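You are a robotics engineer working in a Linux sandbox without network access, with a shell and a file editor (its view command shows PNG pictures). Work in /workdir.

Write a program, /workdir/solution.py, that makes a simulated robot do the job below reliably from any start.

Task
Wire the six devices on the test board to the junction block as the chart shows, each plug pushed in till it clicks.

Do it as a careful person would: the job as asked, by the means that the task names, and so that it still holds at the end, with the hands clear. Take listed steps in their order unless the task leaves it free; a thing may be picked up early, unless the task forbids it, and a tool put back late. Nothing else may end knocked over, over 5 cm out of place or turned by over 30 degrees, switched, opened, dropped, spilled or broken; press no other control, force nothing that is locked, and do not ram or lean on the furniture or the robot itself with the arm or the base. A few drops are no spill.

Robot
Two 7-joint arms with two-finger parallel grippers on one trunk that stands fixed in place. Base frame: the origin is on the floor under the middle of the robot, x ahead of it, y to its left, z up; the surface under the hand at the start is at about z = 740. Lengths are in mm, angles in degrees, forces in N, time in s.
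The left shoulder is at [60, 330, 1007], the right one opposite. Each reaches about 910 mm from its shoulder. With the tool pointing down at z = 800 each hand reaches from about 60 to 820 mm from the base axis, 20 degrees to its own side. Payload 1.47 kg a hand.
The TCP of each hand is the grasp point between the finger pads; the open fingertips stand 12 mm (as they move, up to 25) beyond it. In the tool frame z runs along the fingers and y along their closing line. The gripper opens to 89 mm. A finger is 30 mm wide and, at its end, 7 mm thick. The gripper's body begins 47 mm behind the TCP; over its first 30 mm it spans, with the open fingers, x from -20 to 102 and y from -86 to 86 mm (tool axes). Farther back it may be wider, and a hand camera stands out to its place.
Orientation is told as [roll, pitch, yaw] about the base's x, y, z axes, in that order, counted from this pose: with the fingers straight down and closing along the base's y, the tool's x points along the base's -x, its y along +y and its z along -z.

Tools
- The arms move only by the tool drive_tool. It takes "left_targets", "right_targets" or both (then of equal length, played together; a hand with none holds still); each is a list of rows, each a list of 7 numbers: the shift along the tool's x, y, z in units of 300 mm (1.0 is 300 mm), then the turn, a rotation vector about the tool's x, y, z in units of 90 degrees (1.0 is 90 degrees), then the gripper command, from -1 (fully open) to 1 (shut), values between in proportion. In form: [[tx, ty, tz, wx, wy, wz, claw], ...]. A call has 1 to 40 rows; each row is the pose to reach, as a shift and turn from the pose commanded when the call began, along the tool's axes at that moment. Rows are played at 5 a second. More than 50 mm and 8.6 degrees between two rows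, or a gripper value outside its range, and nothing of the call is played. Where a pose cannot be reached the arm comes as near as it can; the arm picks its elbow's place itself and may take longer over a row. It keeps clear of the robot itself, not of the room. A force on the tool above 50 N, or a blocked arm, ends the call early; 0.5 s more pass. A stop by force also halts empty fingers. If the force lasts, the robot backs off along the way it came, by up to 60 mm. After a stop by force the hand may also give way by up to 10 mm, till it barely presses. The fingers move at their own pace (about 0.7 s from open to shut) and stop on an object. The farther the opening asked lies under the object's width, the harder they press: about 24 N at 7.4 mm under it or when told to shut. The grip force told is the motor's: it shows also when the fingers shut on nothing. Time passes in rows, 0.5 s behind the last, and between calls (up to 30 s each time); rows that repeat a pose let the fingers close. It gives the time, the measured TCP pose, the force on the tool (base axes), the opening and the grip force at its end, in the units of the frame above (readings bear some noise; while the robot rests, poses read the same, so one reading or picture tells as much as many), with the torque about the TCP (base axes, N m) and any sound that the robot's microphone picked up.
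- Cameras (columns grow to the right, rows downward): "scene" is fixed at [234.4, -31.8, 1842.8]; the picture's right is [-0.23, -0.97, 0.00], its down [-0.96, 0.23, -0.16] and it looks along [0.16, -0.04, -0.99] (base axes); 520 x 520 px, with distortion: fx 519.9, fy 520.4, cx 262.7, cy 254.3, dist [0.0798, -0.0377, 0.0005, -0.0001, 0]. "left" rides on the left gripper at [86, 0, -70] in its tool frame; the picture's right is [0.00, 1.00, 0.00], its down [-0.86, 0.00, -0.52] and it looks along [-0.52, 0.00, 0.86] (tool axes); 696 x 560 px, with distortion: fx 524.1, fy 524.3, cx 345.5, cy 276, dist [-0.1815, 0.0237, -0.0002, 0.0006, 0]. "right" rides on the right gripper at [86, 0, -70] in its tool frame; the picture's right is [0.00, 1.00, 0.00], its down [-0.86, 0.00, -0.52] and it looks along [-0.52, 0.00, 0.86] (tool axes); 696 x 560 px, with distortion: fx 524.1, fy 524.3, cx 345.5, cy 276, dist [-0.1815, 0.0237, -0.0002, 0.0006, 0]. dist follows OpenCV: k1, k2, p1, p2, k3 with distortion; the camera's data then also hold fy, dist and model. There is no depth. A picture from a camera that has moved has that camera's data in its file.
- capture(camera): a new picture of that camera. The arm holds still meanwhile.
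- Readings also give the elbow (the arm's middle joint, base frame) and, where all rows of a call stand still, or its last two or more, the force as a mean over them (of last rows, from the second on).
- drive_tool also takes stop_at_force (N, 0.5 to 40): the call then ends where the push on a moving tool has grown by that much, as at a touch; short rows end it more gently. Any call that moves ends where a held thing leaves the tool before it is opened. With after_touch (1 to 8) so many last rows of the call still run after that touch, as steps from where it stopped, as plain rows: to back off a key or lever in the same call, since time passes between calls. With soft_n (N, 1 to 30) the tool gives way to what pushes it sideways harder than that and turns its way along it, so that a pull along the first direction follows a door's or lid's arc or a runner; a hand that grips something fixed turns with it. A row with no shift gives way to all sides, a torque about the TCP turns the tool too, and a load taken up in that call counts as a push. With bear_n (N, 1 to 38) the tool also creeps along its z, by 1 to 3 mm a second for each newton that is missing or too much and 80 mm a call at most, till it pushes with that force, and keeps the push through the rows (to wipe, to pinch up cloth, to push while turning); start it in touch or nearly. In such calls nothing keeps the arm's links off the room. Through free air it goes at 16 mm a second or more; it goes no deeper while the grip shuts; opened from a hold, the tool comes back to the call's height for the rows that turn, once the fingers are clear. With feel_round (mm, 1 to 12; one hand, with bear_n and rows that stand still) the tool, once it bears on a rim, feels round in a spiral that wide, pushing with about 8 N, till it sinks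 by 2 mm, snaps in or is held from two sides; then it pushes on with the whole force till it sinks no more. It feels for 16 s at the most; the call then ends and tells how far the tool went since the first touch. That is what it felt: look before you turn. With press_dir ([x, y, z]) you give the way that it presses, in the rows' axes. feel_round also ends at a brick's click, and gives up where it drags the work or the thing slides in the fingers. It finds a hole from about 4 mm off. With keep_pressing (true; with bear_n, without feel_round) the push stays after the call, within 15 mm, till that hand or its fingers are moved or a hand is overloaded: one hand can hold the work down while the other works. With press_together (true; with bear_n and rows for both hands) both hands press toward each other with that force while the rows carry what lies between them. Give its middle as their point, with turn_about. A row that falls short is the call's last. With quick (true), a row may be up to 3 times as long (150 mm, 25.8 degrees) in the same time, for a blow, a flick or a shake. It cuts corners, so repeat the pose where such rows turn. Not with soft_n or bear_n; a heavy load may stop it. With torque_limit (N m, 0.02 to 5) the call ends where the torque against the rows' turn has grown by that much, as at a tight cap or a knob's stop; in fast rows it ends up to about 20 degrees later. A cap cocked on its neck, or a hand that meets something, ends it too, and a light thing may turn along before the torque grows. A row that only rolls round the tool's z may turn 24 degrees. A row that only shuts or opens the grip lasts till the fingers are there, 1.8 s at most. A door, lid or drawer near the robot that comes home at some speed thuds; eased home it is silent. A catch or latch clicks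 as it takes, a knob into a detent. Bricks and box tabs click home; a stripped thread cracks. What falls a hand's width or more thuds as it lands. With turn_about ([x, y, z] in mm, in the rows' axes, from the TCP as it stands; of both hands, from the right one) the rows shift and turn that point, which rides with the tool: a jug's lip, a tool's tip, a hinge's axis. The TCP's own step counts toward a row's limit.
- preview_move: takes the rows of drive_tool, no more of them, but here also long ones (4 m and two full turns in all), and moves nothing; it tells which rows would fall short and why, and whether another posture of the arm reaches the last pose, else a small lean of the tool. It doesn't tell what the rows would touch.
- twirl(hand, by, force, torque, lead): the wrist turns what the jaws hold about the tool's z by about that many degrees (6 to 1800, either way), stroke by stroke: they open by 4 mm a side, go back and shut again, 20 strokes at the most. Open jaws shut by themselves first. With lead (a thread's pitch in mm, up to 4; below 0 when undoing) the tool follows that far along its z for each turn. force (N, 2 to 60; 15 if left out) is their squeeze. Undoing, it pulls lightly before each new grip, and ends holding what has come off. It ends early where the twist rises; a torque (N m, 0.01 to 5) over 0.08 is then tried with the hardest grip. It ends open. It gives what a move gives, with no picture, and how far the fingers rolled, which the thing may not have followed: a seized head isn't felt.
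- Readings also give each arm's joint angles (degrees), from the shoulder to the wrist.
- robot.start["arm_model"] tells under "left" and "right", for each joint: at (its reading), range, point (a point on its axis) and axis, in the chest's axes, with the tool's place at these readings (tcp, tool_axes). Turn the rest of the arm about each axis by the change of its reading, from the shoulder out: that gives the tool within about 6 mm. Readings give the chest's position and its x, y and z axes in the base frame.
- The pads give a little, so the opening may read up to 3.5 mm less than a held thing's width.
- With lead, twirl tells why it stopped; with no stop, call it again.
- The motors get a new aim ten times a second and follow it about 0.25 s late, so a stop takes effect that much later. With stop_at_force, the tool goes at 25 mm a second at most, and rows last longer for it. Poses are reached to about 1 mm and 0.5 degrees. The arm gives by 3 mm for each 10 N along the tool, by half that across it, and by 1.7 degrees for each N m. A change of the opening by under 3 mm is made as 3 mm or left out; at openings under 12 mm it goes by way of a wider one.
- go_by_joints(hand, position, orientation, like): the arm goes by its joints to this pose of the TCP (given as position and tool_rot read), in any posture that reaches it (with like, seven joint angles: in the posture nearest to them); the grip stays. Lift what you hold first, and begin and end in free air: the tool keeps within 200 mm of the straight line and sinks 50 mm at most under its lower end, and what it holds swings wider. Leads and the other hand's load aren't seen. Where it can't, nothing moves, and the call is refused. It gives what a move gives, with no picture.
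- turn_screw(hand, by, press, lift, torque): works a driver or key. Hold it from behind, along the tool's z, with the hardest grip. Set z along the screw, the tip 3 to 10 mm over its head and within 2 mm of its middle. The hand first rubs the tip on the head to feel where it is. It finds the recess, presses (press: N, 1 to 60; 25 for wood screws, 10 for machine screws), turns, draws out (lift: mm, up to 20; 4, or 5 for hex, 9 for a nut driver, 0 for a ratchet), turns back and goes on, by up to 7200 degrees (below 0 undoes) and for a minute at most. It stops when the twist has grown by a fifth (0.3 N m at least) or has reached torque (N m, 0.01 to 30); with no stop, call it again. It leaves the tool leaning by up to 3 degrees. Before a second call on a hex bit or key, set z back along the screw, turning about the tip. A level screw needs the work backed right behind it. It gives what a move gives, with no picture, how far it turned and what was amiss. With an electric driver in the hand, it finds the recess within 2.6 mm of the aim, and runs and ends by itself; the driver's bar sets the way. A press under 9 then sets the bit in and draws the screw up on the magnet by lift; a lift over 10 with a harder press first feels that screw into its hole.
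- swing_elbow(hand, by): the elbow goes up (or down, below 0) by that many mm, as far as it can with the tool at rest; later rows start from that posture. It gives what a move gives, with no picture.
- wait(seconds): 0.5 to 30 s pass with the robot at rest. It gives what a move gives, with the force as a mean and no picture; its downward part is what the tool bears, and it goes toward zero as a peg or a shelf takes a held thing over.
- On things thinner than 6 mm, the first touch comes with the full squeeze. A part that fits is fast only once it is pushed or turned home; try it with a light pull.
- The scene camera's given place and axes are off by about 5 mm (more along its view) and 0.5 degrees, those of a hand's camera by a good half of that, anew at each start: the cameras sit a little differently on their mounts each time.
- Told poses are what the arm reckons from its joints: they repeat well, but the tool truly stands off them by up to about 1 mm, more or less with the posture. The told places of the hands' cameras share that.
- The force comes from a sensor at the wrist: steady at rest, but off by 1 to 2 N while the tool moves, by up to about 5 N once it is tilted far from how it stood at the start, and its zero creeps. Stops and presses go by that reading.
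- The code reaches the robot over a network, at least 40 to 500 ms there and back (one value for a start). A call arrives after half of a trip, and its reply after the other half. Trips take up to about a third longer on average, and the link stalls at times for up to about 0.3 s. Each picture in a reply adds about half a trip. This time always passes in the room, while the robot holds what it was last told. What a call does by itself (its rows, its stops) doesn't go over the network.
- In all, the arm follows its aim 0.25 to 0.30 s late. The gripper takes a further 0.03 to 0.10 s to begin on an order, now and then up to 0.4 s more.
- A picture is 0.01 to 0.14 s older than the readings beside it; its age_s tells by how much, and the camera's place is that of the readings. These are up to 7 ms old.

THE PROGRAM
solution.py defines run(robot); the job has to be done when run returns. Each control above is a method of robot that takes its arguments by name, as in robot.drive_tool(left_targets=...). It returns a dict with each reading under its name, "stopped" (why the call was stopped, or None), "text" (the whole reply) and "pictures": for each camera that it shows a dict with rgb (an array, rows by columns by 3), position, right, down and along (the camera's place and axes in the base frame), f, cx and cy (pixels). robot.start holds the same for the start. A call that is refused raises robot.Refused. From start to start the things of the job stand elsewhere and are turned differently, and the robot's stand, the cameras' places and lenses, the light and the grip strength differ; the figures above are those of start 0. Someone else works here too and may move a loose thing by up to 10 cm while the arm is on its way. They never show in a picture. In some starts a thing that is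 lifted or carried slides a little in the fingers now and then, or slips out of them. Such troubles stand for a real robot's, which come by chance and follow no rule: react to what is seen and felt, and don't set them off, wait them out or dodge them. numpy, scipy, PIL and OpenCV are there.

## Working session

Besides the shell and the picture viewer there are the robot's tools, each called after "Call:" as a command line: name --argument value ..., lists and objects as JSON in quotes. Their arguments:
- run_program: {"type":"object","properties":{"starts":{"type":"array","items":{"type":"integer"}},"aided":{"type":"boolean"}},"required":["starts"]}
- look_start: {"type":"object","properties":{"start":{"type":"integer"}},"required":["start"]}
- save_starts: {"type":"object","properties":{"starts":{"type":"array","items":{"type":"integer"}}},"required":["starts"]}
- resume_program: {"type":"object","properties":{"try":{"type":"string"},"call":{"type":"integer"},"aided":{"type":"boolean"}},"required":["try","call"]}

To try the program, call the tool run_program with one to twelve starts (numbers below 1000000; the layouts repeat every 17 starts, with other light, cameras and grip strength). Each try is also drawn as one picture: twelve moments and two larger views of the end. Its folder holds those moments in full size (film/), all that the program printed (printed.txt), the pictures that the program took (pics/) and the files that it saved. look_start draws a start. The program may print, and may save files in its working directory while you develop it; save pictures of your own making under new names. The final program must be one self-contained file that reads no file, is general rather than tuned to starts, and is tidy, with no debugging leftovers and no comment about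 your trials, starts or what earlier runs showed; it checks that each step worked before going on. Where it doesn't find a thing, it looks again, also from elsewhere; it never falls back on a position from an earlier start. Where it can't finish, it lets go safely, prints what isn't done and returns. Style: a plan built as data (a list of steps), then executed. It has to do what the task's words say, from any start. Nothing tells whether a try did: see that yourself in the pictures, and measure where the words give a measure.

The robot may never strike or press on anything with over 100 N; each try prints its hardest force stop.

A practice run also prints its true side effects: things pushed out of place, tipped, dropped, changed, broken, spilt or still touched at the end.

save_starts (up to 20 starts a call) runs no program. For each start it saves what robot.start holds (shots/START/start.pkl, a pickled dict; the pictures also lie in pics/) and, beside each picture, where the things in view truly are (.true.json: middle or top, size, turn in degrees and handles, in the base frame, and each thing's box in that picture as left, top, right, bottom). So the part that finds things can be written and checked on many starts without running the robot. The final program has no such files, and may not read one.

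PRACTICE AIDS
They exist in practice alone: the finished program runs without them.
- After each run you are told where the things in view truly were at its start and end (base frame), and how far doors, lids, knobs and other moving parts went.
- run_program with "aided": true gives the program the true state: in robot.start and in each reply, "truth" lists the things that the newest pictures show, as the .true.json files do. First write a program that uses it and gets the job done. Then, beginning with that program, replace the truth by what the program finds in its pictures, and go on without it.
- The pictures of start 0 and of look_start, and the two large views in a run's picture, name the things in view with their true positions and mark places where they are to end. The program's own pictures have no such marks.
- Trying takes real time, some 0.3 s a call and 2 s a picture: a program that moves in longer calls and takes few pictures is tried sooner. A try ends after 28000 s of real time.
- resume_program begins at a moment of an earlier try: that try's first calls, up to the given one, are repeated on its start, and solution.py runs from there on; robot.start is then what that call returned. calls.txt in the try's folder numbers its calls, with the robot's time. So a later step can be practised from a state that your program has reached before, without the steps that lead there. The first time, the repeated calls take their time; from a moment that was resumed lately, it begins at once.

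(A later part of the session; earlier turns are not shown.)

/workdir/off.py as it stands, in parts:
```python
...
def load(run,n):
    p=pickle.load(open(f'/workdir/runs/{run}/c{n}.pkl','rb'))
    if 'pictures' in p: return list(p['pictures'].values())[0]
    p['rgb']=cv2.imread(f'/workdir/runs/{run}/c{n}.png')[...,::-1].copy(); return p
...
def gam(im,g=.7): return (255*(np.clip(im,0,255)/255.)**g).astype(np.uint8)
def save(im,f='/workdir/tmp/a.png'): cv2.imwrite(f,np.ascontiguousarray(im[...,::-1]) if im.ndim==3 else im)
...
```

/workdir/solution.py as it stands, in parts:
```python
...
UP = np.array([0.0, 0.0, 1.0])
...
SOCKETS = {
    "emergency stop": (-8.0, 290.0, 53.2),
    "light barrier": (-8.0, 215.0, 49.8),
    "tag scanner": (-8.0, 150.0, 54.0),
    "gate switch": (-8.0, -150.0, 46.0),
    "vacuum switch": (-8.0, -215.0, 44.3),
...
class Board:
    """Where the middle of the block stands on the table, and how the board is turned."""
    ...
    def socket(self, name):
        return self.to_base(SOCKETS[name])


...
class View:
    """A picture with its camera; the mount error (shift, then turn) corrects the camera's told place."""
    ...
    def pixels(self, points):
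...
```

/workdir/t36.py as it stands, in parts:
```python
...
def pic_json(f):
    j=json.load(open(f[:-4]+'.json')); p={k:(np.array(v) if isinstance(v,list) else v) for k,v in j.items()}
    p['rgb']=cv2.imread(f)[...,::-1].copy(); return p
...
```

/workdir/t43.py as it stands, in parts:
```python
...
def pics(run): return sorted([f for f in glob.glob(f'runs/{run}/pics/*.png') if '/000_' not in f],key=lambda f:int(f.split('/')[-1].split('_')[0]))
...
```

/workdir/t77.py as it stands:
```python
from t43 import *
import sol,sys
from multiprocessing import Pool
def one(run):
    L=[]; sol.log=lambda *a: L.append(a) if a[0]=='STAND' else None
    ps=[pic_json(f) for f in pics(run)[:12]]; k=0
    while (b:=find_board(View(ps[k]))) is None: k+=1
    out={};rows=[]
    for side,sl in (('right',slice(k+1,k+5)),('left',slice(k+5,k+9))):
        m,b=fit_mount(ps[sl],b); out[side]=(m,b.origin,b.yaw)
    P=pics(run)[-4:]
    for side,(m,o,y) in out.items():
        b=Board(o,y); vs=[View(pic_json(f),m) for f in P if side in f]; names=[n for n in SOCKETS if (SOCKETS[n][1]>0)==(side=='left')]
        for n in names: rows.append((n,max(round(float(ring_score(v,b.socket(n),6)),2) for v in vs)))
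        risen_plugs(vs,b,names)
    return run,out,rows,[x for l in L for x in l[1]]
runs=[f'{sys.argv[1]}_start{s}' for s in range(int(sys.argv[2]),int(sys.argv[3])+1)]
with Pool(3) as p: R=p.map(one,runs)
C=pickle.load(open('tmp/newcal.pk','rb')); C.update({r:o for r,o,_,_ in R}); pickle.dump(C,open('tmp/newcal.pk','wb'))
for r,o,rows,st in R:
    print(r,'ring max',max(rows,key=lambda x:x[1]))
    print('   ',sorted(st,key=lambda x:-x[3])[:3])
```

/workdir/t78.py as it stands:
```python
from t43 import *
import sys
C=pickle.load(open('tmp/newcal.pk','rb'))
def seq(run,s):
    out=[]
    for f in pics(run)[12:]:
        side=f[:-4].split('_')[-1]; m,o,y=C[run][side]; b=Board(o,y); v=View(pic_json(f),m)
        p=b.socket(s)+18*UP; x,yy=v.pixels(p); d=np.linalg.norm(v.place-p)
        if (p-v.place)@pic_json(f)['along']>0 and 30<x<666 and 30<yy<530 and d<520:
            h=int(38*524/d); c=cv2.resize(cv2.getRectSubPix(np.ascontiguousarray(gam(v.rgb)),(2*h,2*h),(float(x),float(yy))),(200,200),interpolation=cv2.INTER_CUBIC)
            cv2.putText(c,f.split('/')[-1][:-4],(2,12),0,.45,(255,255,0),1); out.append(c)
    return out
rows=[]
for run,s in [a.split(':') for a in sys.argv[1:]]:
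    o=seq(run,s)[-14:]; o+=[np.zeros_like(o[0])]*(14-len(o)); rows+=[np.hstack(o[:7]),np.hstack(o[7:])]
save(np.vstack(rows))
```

Call:
run_program --starts '[123,124,125,126,127,128,129,130,131,132]'

```text
start 123: the program ran to its end; ended at 2184 s after 1208 calls; force stops 0; side effects: none; picture: runs/040_start123/film.png
truly, at the start (base frame, mm): yellow lead middle [441.0, 249.0, 743.0]; yellow plug middle [398.0, 376.0, 747.0], turned 10.0 degrees; yellow plug middle [440.0, 383.0, 747.0], turned -171.0 degrees; grey lead middle [457.0, -12.0, 743.0]; grey plug middle [371.0, 91.0, 747.0], turned -149.0 degrees; grey plug middle [407.0, 113.0, 747.0], turned -150.0 degrees; grey lead middle [430.0, -320.0, 746.0]; grey plug middle [388.0, -194.0, 747.0], turned -161.0 degrees; grey plug middle [412.0, -190.0, 748.0], turned -156.0 degrees; yellow lead middle [540.0, 374.0, 743.0]; yellow plug middle [597.0, 475.0, 747.0], turned -13.0 degrees; yellow plug middle [638.0, 465.0, 747.0], turned 166.0 degrees; grey lead middle [511.0, -58.0, 745.0]; grey plug middle [501.0, 66.0, 747.0], turned -179.0 degrees; grey plug middle [543.0, 66.0, 747.0], turned 180.0 degrees; grey lead middle [461.0, -291.0, 745.0]
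truly, at the end (base frame, mm): yellow lead middle [653.0, 223.0, 883.0]; yellow plug middle [610.0, 340.0, 809.0], turned 36.0 degrees; yellow plug middle [618.0, 101.0, 795.0], turned -50.0 degrees; grey lead middle [692.0, 191.0, 838.0]; grey plug middle [618.0, 135.0, 795.0], turned 16.0 degrees; grey plug middle [610.0, 200.0, 809.0], turned -46.0 degrees; grey lead middle [557.0, -135.0, 794.0]; grey plug middle [609.0, -238.0, 800.0], turned 133.0 degrees; grey plug middle [458.0, 14.0, 748.0], turned 99.0 degrees; yellow lead middle [684.0, 2.0, 840.0]; yellow plug middle [617.0, 67.0, 796.0], turned 11.0 degrees; yellow plug middle [610.0, -100.0, 801.0], turned 162.0 degrees; grey lead middle [646.0, 178.0, 868.0]; grey plug middle [610.0, 265.0, 805.0], turned 41.0 degrees; grey plug middle [618.0, 33.0, 795.0], turned 31.0 degrees; grey lead middle [593.0, -89.0, 817.0]
wire the signal lamp: the right hand did not arrive (stopped in row 4 (right hand): the held thing left the tool; the commanded pose is now the measured one)
wire the vacuum switch: the grey plug is not where it should be
wire the vacuum switch: the grey plug is not where it should be
wire the vacuum switch: the grey plug is not where it should be
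wire the vacuum switch: the grey plug is not where it should be
wire the vacuum switch: the grey plug is not where it should be
wire the vacuum switch: the grey plug is not where it should be
wire the vacuum switch: the plug has moved in the fingers
wire the vacuum switch: the grey plug is not where it should be
wire the vacuum switch: the grey plug is not where it should be
wire the vacuum switch: the fingers did not come down on the table
wire the vacuum switch: the plug has moved in the fingers
wire the vacuum switch: the plug has moved in the fingers
wire the signal lamp: the plug has moved in the fingers
Not plugged in: port 5.

start 124: the program ran to its end; ended at 1010 s after 552 calls; force stops 0; side effects: none; picture: runs/040_start124/film.png
truly, at the start (base frame, mm): yellow lead middle [393.0, 139.0, 743.0]; yellow plug middle [325.0, 255.0, 747.0], turned 22.0 degrees; yellow plug middle [365.0, 270.0, 747.0], turned -159.0 degrees; grey lead middle [379.0, -128.0, 743.0]; grey plug middle [344.0, 1.0, 747.0], turned -174.0 degrees; grey plug middle [386.0, 6.0, 747.0], turned -175.0 degrees; grey lead middle [321.0, -420.0, 743.0]; grey plug middle [331.0, -286.0, 747.0], turned 166.0 degrees; grey plug middle [372.0, -296.0, 747.0], turned 166.0 degrees; yellow lead middle [509.0, 146.0, 750.0]; yellow plug middle [459.0, 256.0, 747.0], turned -147.0 degrees; yellow plug middle [494.0, 280.0, 748.0], turned -142.0 degrees; grey lead middle [451.0, -180.0, 745.0]; grey plug middle [443.0, -67.0, 747.0], turned -173.0 degrees; grey plug middle [485.0, -62.0, 747.0], turned -173.0 degrees; grey lead middle [411.0, -404.0, 743.0]
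truly, at the end (base frame, mm): yellow lead middle [619.0, 71.0, 819.0]; yellow plug middle [569.0, -50.0, 796.0], turned 29.0 degrees; yellow plug middle [560.0, 190.0, 809.0], turned -136.0 degrees; grey lead middle [563.0, 75.0, 827.0]; grey plug middle [560.0, 50.0, 809.0], turned 20.0 degrees; grey plug middle [568.0, -15.0, 795.0], turned -158.0 degrees; grey lead middle [614.0, -276.0, 852.0]; grey plug middle [568.0, -151.0, 795.0], turned 26.0 degrees; grey plug middle [560.0, -390.0, 799.0], turned -40.0 degrees; yellow lead middle [620.0, -204.0, 878.0]; yellow plug middle [559.0, -249.0, 801.0], turned -35.0 degrees; yellow plug middle [568.0, -83.0, 795.0], turned 175.0 degrees; grey lead middle [608.0, 5.0, 867.0]; grey plug middle [560.0, 115.0, 805.0], turned 38.0 degrees; grey plug middle [568.0, -117.0, 795.0], turned 47.0 degrees; grey lead middle [634.0, -260.0, 862.0]
wire the emergency stop: the yellow plug is not where it should be
wire the tag scanner: the grey plug is not where it should be
All six devices are wired.

start 125: the program ran to its end; ended at 1014 s after 561 calls; force stops 0; side effects: none; picture: runs/040_start125/film.png
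truly, at the start (base frame, mm): yellow lead middle [251.0, 175.0, 743.0]; yellow plug middle [272.0, 307.0, 747.0], turned -19.0 degrees; yellow plug middle [312.0, 294.0, 747.0], turned -19.0 degrees; grey lead middle [324.0, -135.0, 743.0]; grey plug middle [286.0, -7.0, 747.0], turned -172.0 degrees; grey plug middle [327.0, -1.0, 747.0], turned -174.0 degrees; grey lead middle [346.0, -336.0, 743.0]; grey plug middle [290.0, -215.0, 747.0], turned -164.0 degrees; grey plug middle [330.0, -203.0, 747.0], turned -165.0 degrees; yellow lead middle [424.0, 237.0, 743.0]; yellow plug middle [404.0, 345.0, 747.0], turned 32.0 degrees; yellow plug middle [405.0, 371.0, 747.0], turned 51.0 degrees; grey lead middle [404.0, -80.0, 743.0]; grey plug middle [406.0, 51.0, 747.0], turned 177.0 degrees; grey plug middle [447.0, 49.0, 747.0], turned -1.0 degrees; grey lead middle [420.0, -320.0, 744.0]
truly, at the end (base frame, mm): yellow lead middle [561.0, 171.0, 856.0]; yellow plug middle [518.0, 51.0, 795.0], turned 103.0 degrees; yellow plug middle [510.0, 290.0, 810.0], turned 46.0 degrees; grey lead middle [582.0, -159.0, 869.0]; grey plug middle [518.0, -85.0, 795.0], turned 27.0 degrees; grey plug middle [510.0, -215.0, 800.0], turned -34.0 degrees; grey lead middle [522.0, 124.0, 833.0]; grey plug middle [509.0, 215.0, 806.0], turned -175.0 degrees; grey plug middle [517.0, -17.0, 795.0], turned 31.0 degrees; yellow lead middle [458.0, -108.0, 797.0]; yellow plug middle [510.0, -150.0, 801.0], turned -58.0 degrees; yellow plug middle [518.0, 17.0, 795.0], turned -29.0 degrees; grey lead middle [589.0, 138.0, 830.0]; grey plug middle [518.0, 85.0, 795.0], turned 18.0 degrees; grey plug middle [510.0, 150.0, 809.0], turned -44.0 degrees; grey lead middle [554.0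, -178.0, 855.0]
wire the gate switch: the fingers did not come down on the table
wire the gate switch: the fingers did not come down on the table
wire the gate switch: the fingers did not come down on the table
wire the light barrier: the grey plug is not where it should be
All six devices are wired.

start 126: the program ran to its end; ended at 878 s after 493 calls; force stops 0; side effects: none; picture: runs/040_start126/film.png
truly, at the start (base frame, mm): yellow lead middle [260.0, 183.0, 727.0]; yellow plug middle [318.0, 301.0, 747.0], turned -38.0 degrees; grey lead middle [286.0, -241.0, 740.0]; grey plug middle [316.0, -110.0, 747.0], turned -22.0 degrees; grey plug middle [354.0, -126.0, 747.0], turned -22.0 degrees; grey lead middle [341.0, -485.0, 743.0]; grey plug middle [338.0, -351.0, 747.0], turned 172.0 degrees; grey plug middle [379.0, -357.0, 747.0], turned 171.0 degrees; yellow lead middle [471.0, 63.0, 743.0]; yellow plug middle [415.0, 172.0, 747.0], turned 38.0 degrees; yellow plug middle [448.0, 197.0, 747.0], turned -143.0 degrees; grey lead middle [429.0, -189.0, 743.0]; grey plug middle [440.0, -55.0, 747.0], turned 166.0 degrees; grey plug middle [481.0, -65.0, 747.0], turned 164.0 degrees; grey lead middle [482.0, -527.0, 743.0]; grey plug middle [441.0, -399.0, 747.0], turned -171.0 degrees
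truly, at the end (base frame, mm): yellow lead middle [624.0, -225.0, 872.0]; yellow plug middle [568.0, -133.0, 795.0], turned 58.0 degrees; yellow plug middle [559.0, -299.0, 801.0], turned 15.0 degrees; grey lead middle [640.0, -7.0, 821.0]; grey plug middle [568.0, -65.0, 795.0], turned 34.0 degrees; grey plug middle [560.0, 0.0, 809.0], turned -47.0 degrees; grey lead middle [603.0, -320.0, 850.0]; grey plug middle [568.0, -201.0, 795.0], turned 80.0 degrees; grey plug middle [560.0, -440.0, 799.0], turned -35.0 degrees; yellow lead middle [624.0, 23.0, 845.0]; yellow plug middle [560.0, 140.0, 809.0], turned 23.0 degrees; yellow plug middle [568.0, -99.0, 795.0], turned -18.0 degrees; grey lead middle [575.0, -53.0, 836.0]; grey plug middle [568.0, -167.0, 795.0], turned 33.0 degrees; grey plug middle [559.0, 65.0, 805.0], turned -105.0 degrees; grey lead middle [635.0, -314.0, 857.0]
wire the tag scanner: the left hand did not arrive (stopped in row 5 (left hand): the held thing left the tool; the commanded pose is now the measured one)
wire the light barrier: the grey plug is not where it should be
All six devices are wired.

start 127: the program ran to its end; ended at 808 s after 454 calls; force stops 0; side effects: none; picture: runs/040_start127/film.png
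truly, at the start (base frame, mm): yellow lead middle [328.0, 125.0, 743.0]; yellow plug middle [298.0, 255.0, 747.0], turned 5.0 degrees; yellow plug middle [340.0, 258.0, 747.0], turned -176.0 degrees; grey lead middle [319.0, -161.0, 743.0]; grey plug middle [283.0, -32.0, 747.0], turned -173.0 degrees; grey plug middle [324.0, -27.0, 747.0], turned -175.0 degrees; grey lead middle [293.0, -456.0, 743.0]; grey plug middle [295.0, -322.0, 747.0], turned 170.0 degrees; grey plug middle [336.0, -329.0, 747.0], turned 169.0 degrees; yellow lead middle [432.0, 23.0, 743.0]; yellow plug middle [393.0, 138.0, 747.0], turned 33.0 degrees; yellow plug middle [429.0, 160.0, 747.0], turned -149.0 degrees; grey lead middle [383.0, -255.0, 743.0]; grey plug middle [400.0, -120.0, 747.0], turned 154.0 degrees; grey plug middle [437.0, -138.0, 747.0], turned 133.0 degrees; grey lead middle [386.0, -518.0, 743.0]
truly, at the end (base frame, mm): yellow lead middle [500.0, -269.0, 808.0]; yellow plug middle [519.0, -134.0, 796.0], turned 89.0 degrees; yellow plug middle [510.0, -300.0, 802.0], turned -37.0 degrees; grey lead middle [591.0, -9.0, 826.0]; grey plug middle [518.0, -65.0, 795.0], turned 17.0 degrees; grey plug middle [509.0, -1.0, 809.0], turned -7.0 degrees; grey lead middle [585.0, -311.0, 856.0]; grey plug middle [518.0, -235.0, 796.0], turned 24.0 degrees; grey plug middle [510.0, -365.0, 800.0], turned -23.0 degrees; yellow lead middle [577.0, 18.0, 839.0]; yellow plug middle [510.0, 140.0, 809.0], turned 22.0 degrees; yellow plug middle [518.0, -99.0, 795.0], turned 1.0 degrees; grey lead middle [506.0, -11.0, 815.0]; grey plug middle [510.0, 65.0, 806.0], turned 25.0 degrees; grey plug middle [518.0, -167.0, 795.0], turned -30.0 degrees; grey lead middle [562.0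, -322.0, 846.0]
All six devices are wired.

start 128: the program ran to its end; ended at 940 s after 503 calls; force stops 0; side effects: none; picture: runs/040_start128/film.png
truly, at the start (base frame, mm): yellow lead middle [544.0, 290.0, 743.0]; yellow plug middle [470.0, 402.0, 747.0], turned 25.0 degrees; yellow plug middle [509.0, 419.0, 747.0], turned -156.0 degrees; grey lead middle [450.0, -150.0, 743.0]; grey plug middle [435.0, -17.0, 747.0], turned 177.0 degrees; grey plug middle [477.0, -19.0, 747.0], turned 175.0 degrees; grey lead middle [479.0, -419.0, 743.0]; grey plug middle [429.0, -295.0, 747.0], turned -167.0 degrees; grey plug middle [469.0, -285.0, 747.0], turned -168.0 degrees; yellow lead middle [573.0, 120.0, 743.0]; yellow plug middle [529.0, 229.0, 747.0], turned 39.0 degrees; yellow plug middle [562.0, 255.0, 747.0], turned 34.0 degrees; grey lead middle [579.0, -131.0, 743.0]; grey plug middle [554.0, -11.0, 747.0], turned -157.0 degrees; grey plug middle [568.0, 7.0, 748.0], turned 168.0 degrees; grey lead middle [577.0, -395.0, 743.0]
truly, at the end (base frame, mm): yellow lead middle [724.0, 118.0, 818.0]; yellow plug middle [668.0, 1.0, 795.0], turned 14.0 degrees; yellow plug middle [660.0, 240.0, 809.0], turned -96.0 degrees; grey lead middle [725.0, -210.0, 878.0]; grey plug middle [668.0, -135.0, 795.0], turned 131.0 degrees; grey plug middle [660.0, -265.0, 799.0], turned -32.0 degrees; grey lead middle [711.0, -224.0, 860.0]; grey plug middle [668.0, -101.0, 795.0], turned 88.0 degrees; grey plug middle [659.0, -339.0, 799.0], turned -22.0 degrees; yellow lead middle [719.0, -104.0, 877.0]; yellow plug middle [668.0, -33.0, 795.0], turned 35.0 degrees; yellow plug middle [660.0, -200.0, 801.0], turned 165.0 degrees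; grey lead middle [668.0, 85.0, 846.0]; grey plug middle [660.0, 165.0, 805.0], turned 18.0 degrees; grey plug middle [668.0, -67.0, 795.0], turned -115.0 degrees; grey lead middle [743.0, 69.0, 838.0]
wire the signal lamp: the grey plug is not where it should be
All six devices are wired.

start 129: the program ran to its end; ended at 1039 s after 475 calls; force stops 0; side effects: none; picture: runs/040_start129/film.png
truly, at the start (base frame, mm): yellow lead middle [390.0, 229.0, 743.0]; yellow plug middle [364.0, 361.0, 747.0], turned 3.0 degrees; yellow plug middle [406.0, 362.0, 747.0], turned -178.0 degrees; grey lead middle [299.0, -146.0, 743.0]; grey plug middle [294.0, -12.0, 747.0], turned 173.0 degrees; grey plug middle [335.0, -17.0, 747.0], turned 171.0 degrees; grey lead middle [271.0, -458.0, 743.0]; grey plug middle [284.0, -324.0, 747.0], turned 165.0 degrees; grey plug middle [324.0, -335.0, 747.0], turned 165.0 degrees; yellow lead middle [432.0, 228.0, 744.0]; yellow plug middle [472.0, 355.0, 747.0], turned -26.0 degrees; yellow plug middle [511.0, 337.0, 747.0], turned -26.0 degrees; grey lead middle [400.0, -142.0, 743.0]; grey plug middle [400.0, -8.0, 747.0], turned 171.0 degrees; grey plug middle [442.0, -14.0, 747.0], turned 169.0 degrees; grey lead middle [424.0, -408.0, 743.0]
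truly, at the end (base frame, mm): yellow lead middle [570.0, 68.0, 817.0]; yellow plug middle [518.0, -50.0, 795.0], turned 28.0 degrees; yellow plug middle [510.0, 190.0, 809.0], turned -128.0 degrees; grey lead middle [559.0, 2.0, 871.0]; grey plug middle [510.0, 115.0, 805.0], turned 26.0 degrees; grey plug middle [517.0, -117.0, 795.0], turned -28.0 degrees; grey lead middle [563.0, -272.0, 863.0]; grey plug middle [518.0, -152.0, 796.0], turned 78.0 degrees; grey plug middle [509.0, -390.0, 799.0], turned -34.0 degrees; yellow lead middle [510.0, -203.0, 815.0]; yellow plug middle [517.0, -83.0, 795.0], turned 114.0 degrees; yellow plug middle [510.0, -250.0, 801.0], turned -20.0 degrees; grey lead middle [590.0, 27.0, 828.0]; grey plug middle [518.0, -15.0, 795.0], turned 14.0 degrees; grey plug middle [509.0, 49.0, 809.0], turned -116.0 degrees; grey lead middle [586.0, -257.0, 831.0]
All six devices are wired.

start 130: the program ran to its end; ended at 1084 s after 545 calls; force stops 0; side effects: none; picture: runs/040_start130/film.png
truly, at the start (base frame, mm): yellow lead middle [420.0, 148.0, 743.0]; yellow plug middle [335.0, 252.0, 747.0], turned 32.0 degrees; yellow plug middle [371.0, 273.0, 747.0], turned -150.0 degrees; grey lead middle [351.0, -241.0, 743.0]; grey plug middle [318.0, -111.0, 747.0], turned -175.0 degrees; grey plug middle [360.0, -107.0, 747.0], turned -177.0 degrees; grey lead middle [368.0, -552.0, 745.0]; grey plug middle [317.0, -425.0, 748.0], turned -43.0 degrees; grey plug middle [375.0, -431.0, 747.0], turned 166.0 degrees; yellow lead middle [451.0, 150.0, 747.0]; yellow plug middle [525.0, 234.0, 747.0], turned -35.0 degrees; yellow plug middle [555.0, 245.0, 747.0], turned 162.0 degrees; grey lead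 middle [475.0, -154.0, 743.0]; grey plug middle [421.0, -43.0, 747.0], turned -145.0 degrees; grey plug middle [455.0, -19.0, 747.0], turned 37.0 degrees; grey lead middle [453.0, -462.0, 743.0]
truly, at the end (base frame, mm): yellow lead middle [615.0, 24.0, 863.0]; yellow plug middle [560.0, 140.0, 809.0], turned 35.0 degrees; yellow plug middle [568.0, -99.0, 795.0], turned -63.0 degrees; grey lead middle [572.0, -56.0, 839.0]; grey plug middle [567.0, -167.0, 795.0], turned 12.0 degrees; grey plug middle [560.0, 65.0, 805.0], turned -94.0 degrees; grey lead middle [605.0, -321.0, 847.0]; grey plug middle [568.0, -201.0, 795.0], turned 115.0 degrees; grey plug middle [560.0, -439.0, 799.0], turned 157.0 degrees; yellow lead middle [614.0, -240.0, 865.0]; yellow plug middle [568.0, -133.0, 795.0], turned -4.0 degrees; yellow plug middle [560.0, -299.0, 802.0], turned -20.0 degrees; grey lead middle [625.0, -46.0, 813.0]; grey plug middle [567.0, -65.0, 795.0], turned 14.0 degrees; grey plug middle [559.0, 0.0, 809.0], turned -122.0 degrees; grey lead middle [635.0, -309.0, 853.0]
wire the gate switch: the yellow plug is not where it should be
wire the light barrier: the grey plug is not where it should be
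All six devices are wired.

start 131: the program ran to its end; ended at 812 s after 471 calls; force stops 0; side effects: none; picture: runs/040_start131/film.png
truly, at the start (base frame, mm): yellow lead middle [409.0, 357.0, 743.0]; yellow plug middle [420.0, 487.0, 747.0], turned -6.0 degrees; yellow plug middle [462.0, 483.0, 747.0], turned 173.0 degrees; grey lead middle [333.0, -148.0, 743.0]; grey plug middle [341.0, -14.0, 747.0], turned 168.0 degrees; grey plug middle [382.0, -23.0, 747.0], turned 166.0 degrees; grey lead middle [393.0, -393.0, 743.0]; grey plug middle [351.0, -266.0, 747.0], turned -171.0 degrees; grey plug middle [393.0, -259.0, 747.0], turned -172.0 degrees; yellow lead middle [422.0, 190.0, 743.0]; yellow plug middle [446.0, 322.0, 747.0], turned -19.0 degrees; yellow plug middle [486.0, 308.0, 747.0], turned 160.0 degrees; grey lead middle [451.0, -146.0, 743.0]; grey plug middle [437.0, -36.0, 747.0], turned -156.0 degrees; grey plug middle [475.0, -19.0, 747.0], turned -156.0 degrees; grey lead middle [489.0, -387.0, 743.0]
truly, at the end (base frame, mm): yellow lead middle [612.0, 174.0, 871.0]; yellow plug middle [560.0, 290.0, 809.0], turned 38.0 degrees; yellow plug middle [568.0, 51.0, 795.0], turned -60.0 degrees; grey lead middle [640.0, 147.0, 875.0]; grey plug middle [568.0, 85.0, 795.0], turned 27.0 degrees; grey plug middle [560.0, 150.0, 809.0], turned -14.0 degrees; grey lead middle [607.0, -174.0, 868.0]; grey plug middle [568.0, -51.0, 795.0], turned 82.0 degrees; grey plug middle [560.0, -290.0, 799.0], turned -43.0 degrees; yellow lead middle [620.0, -71.0, 865.0]; yellow plug middle [559.0, -149.0, 801.0], turned -25.0 degrees; yellow plug middle [568.0, 17.0, 795.0], turned -156.0 degrees; grey lead middle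 [595.0, 121.0, 860.0]; grey plug middle [559.0, 215.0, 805.0], turned 25.0 degrees; grey plug middle [568.0, -17.0, 795.0], turned -84.0 degrees; grey lead middle [585.0, -208.0, 861.0]
wire the vacuum switch: the right hand did not arrive (stopped in row 5 (right hand): the held thing left the tool; the commanded pose is now the measured one)
All six devices are wired.

start 132: the program ran to its end; ended at 1044 s after 583 calls; force stops 0; side effects: none; picture: runs/040_start132/film.png
truly, at the start (base frame, mm): yellow lead middle [306.0, 201.0, 743.0]; yellow plug middle [269.0, 330.0, 747.0], turned 7.0 degrees; yellow plug middle [311.0, 335.0, 747.0], turned -174.0 degrees; grey lead middle [280.0, -105.0, 743.0]; grey plug middle [277.0, 29.0, 747.0], turned 172.0 degrees; grey plug middle [319.0, 24.0, 747.0], turned 170.0 degrees; grey lead middle [279.0, -483.0, 744.0]; yellow lead middle [416.0, 79.0, 743.0]; yellow plug middle [374.0, 207.0, 747.0], turned 10.0 degrees; yellow plug middle [416.0, 213.0, 747.0], turned -171.0 degrees; grey lead middle [391.0, -193.0, 743.0]; grey plug middle [372.0, -73.0, 747.0], turned 175.0 degrees; grey plug middle [414.0, -76.0, 747.0], turned -5.0 degrees; grey lead middle [344.0, -409.0, 743.0]; grey plug middle [392.0, -284.0, 747.0], turned 148.0 degrees; grey plug middle [428.0, -305.0, 747.0], turned 149.0 degrees
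truly, at the end (base frame, mm): yellow lead middle [561.0, -192.0, 871.0]; yellow plug middle [518.0, -83.0, 796.0], turned 57.0 degrees; yellow plug middle [509.0, -249.0, 802.0], turned -42.0 degrees; grey lead middle [592.0, 46.0, 866.0]; grey plug middle [518.0, -15.0, 795.0], turned 33.0 degrees; grey plug middle [510.0, 50.0, 809.0], turned 45.0 degrees; grey lead middle [585.0, -254.0, 816.0]; grey plug middle [510.0, -315.0, 801.0], turned 79.0 degrees; grey plug middle [518.0, -185.0, 795.0], turned -30.0 degrees; yellow lead middle [526.0, 101.0, 823.0]; yellow plug middle [509.0, 189.0, 810.0], turned 20.0 degrees; yellow plug middle [518.0, -49.0, 795.0], turned -90.0 degrees; grey lead middle [521.0, 15.0, 874.0]; grey plug middle [510.0, 115.0, 805.0], turned 25.0 degrees; grey plug middle [518.0, -117.0, 795.0], turned -53.0 degrees; grey lead middle [565.0, -272.0, 872.0]
wire the emergency stop: the yellow plug is not where it should be
wire the light barrier: the plug has moved in the fingers
All six devices are wired.
```

```bash
cd /workdir && export OMP_NUM_THREADS=1 && cmp solution.py tmp/final_040.py && python t77.py 040 123 132 | cut -c1-190 && cat > t87.py <<'E'
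from t43 import *
C=pickle.load(open('tmp/newcal.pk','rb'))
six={124:('vacuum switch','port 6'),125:('signal lamp','port 5'),126:('vacuum switch','port 6'),127:('signal lamp','port 5'),128:('tag scanner','port 1'),129:('vacuum switch','port 6'),130:('vacuum switch','port 6'),131:('vacuum switch','port 6'),132:('signal lamp','port 5')}
tiles=[]
for s,names in list(six.items())+[(132,('vacuum switch','port 6'))]:
    run=f'040_start{s}'
    for n in names:
        side='left' if SOCKETS[n][1]>0 else 'right'; m,o,y=C[run][side]; b=Board(o,y)
        for f in [f for f in pics(run)[-4:] if side in f]:
            v=View(pic_json(f),m); p=b.socket(n)+16*UP; x,yy=v.pixels(p); h=int(30*524/np.linalg.norm(v.place-p))
            c=cv2.resize(cv2.getRectSubPix(np.ascontiguousarray(gam(v.rgb)),(2*h,2*h),(float(x),float(yy))),(170,170),interpolation=cv2.INTER_CUBIC)
            cv2.putText(c,f'{s} {n}',(2,12),0,.45,(255,255,0),1); tiles.append(c)
save(np.vstack([np.hstack(tiles[i:i+8]) for i in range(0,40,8)]))
E
python t87.py; cp tmp/a.png tmp/b.png; python t78.py "040_start132:vacuum switch"
```

```text
040_start123 ring max ('port 5', 0.96)
    [('vacuum switch', [-2.2, 3.0, 4.0], 0.53, 0.0), ('port 5', [0.0, 6.0, 10.5], 0.39, -0.02), ('port 4', [0.0, 0.8, 0.0], 0.65, -0.1)]
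040_start124 ring max ('port 1', 0.68)
    [('port 2', [2.2, -0.8, 1.0], 0.82, -0.11), ('emergency stop', [1.5, 0.8, 0.0], 0.66, -0.12), ('vacuum switch', [-0.8, 0.8, 0.0], 0.64, -0.18)]
040_start125 ring max ('port 3', 0.68)
    [('emergency stop', [0.4, 0.0, 2.2], 0.67, -0.05), ('port 2', [0.4, 0.0, 0.2], 0.77, -0.09), ('port 4', [-1.9, -1.1, 1.0], 0.76, -0.1)]
040_start126 ring max ('vacuum switch', 0.6)
    [('port 6', [0.0, 0.0, 1.5], 0.72, -0.07), ('port 4', [0.0, 0.8, 0.5], 0.71, -0.1), ('port 5', [0.0, 0.0, 0.0], 0.72, -0.1)]
040_start127 ring max ('port 3', 0.75)
    [('vacuum switch', [-0.8, 0.0, 2.0], 0.53, -0.02), ('port 6', [0.0, 0.0, 1.5], 0.62, -0.02), ('port 3', [1.1, -2.2, 0.5], 0.81, -0.06)]
040_start128 ring max ('port 4', 0.68)
    [('port 4', [0.0, 0.0, 0.0], 0.72, -0.14), ('emergency stop', [0.0, 0.0, 0.0], 0.65, -0.14), ('port 6', [0.0, 0.0, 0.5], 0.76, -0.16)]
040_start129 ring max ('port 5', 0.67)
    [('port 6', [1.1, 1.1, 9.2], 0.55, -0.01), ('port 1', [-2.2, -1.1, 6.8], 0.56, -0.01), ('port 3', [0.0, 0.4, -1.8], 0.65, -0.05)]
040_start130 ring max ('port 2', 0.65)
    [('port 6', [0.0, 0.0, 0.0], 0.64, -0.09), ('port 4', [-1.5, -1.5, 0.0], 0.66, -0.11), ('port 5', [1.5, -0.8, 0.0], 0.64, -0.11)]
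040_start131 ring max ('port 5', 0.64)
    [('port 4', [0.0, -0.8, 1.0], 0.73, -0.09), ('port 5', [0.8, -1.5, 0.0], 0.66, -0.11), ('port 1', [-0.8, -0.8, 0.0], 0.65, -0.12)]
040_start132 ring max ('port 4', 0.62)
    [('emergency stop', [-1.1, -1.5, 1.0], 0.54, -0.08), ('port 3', [0.4, 0.0, 0.5], 0.7, -0.09), ('port 1', [-0.4, 0.0, 0.0], 0.57, -0.1)]
```

View /workdir/tmp/b.png

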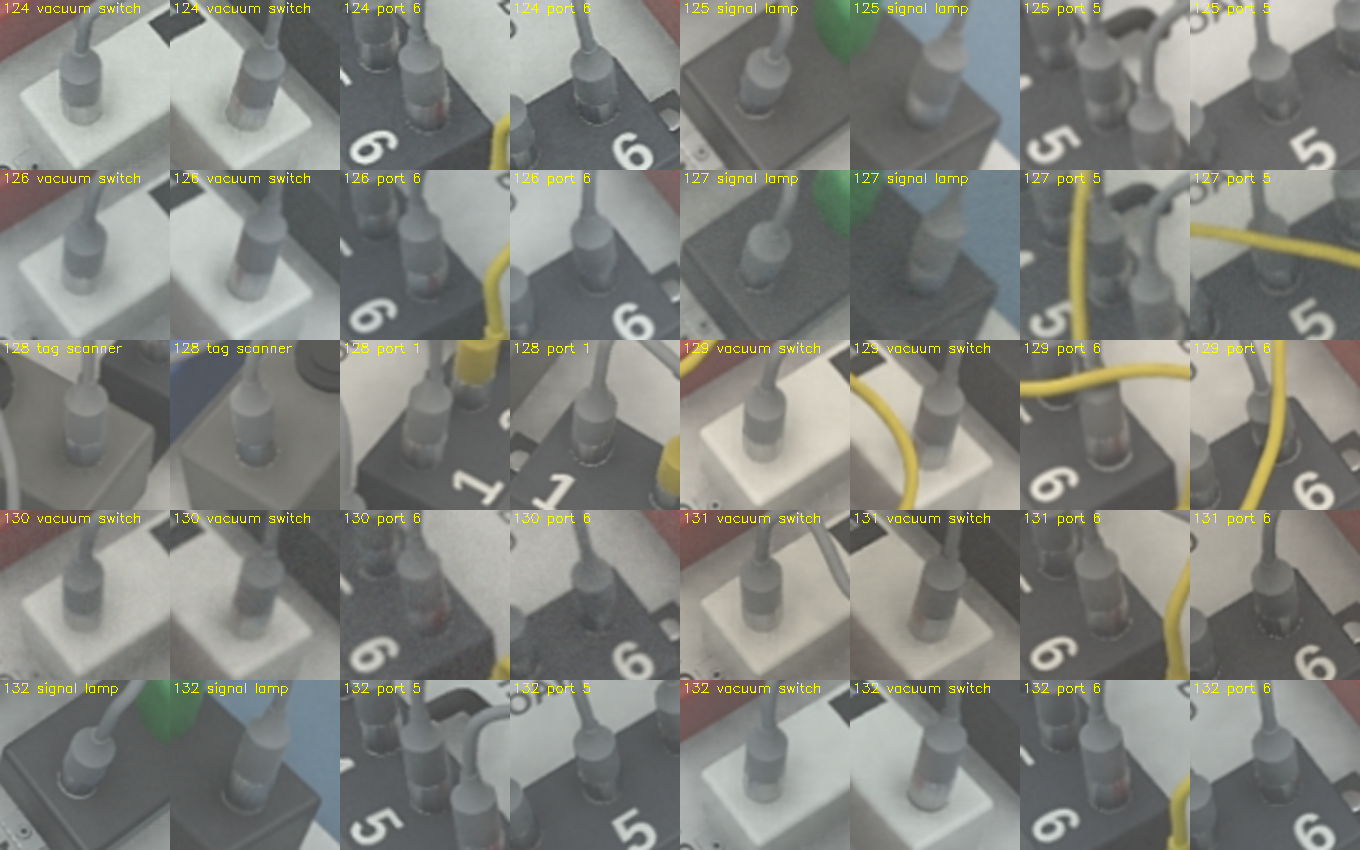

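View /workdir/tmp/a.png

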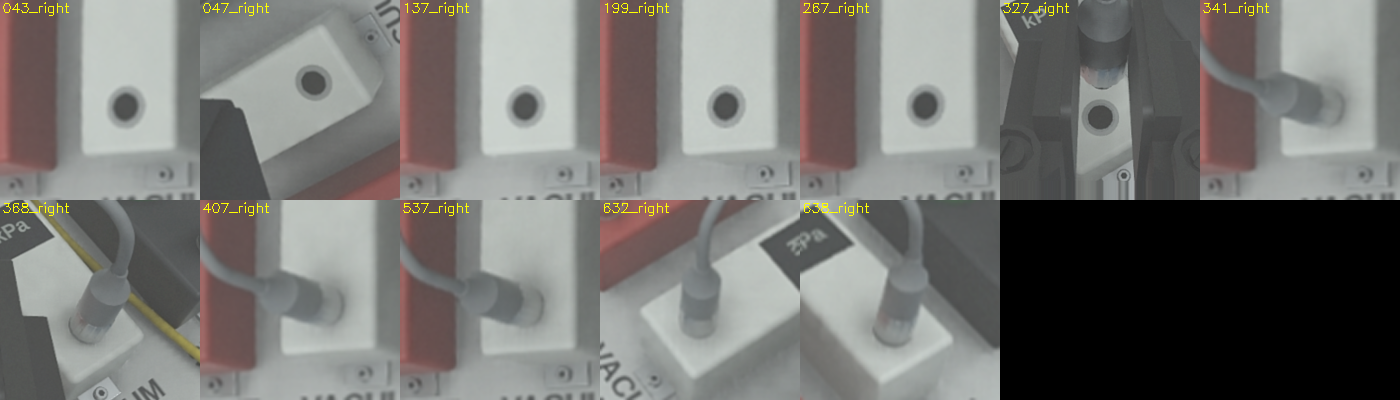

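```bash
cd /workdir && cmp solution.py tmp/final_040.py && echo same && python3 -m py_compile solution.py && echo compiles && wc -l solution.py && grep -nE "open\(|pickle|truth|imwrite|\.save\(|np\.load|start [0-9]" solution.py | head
```

```text
same
compiles
1702 solution.py
```

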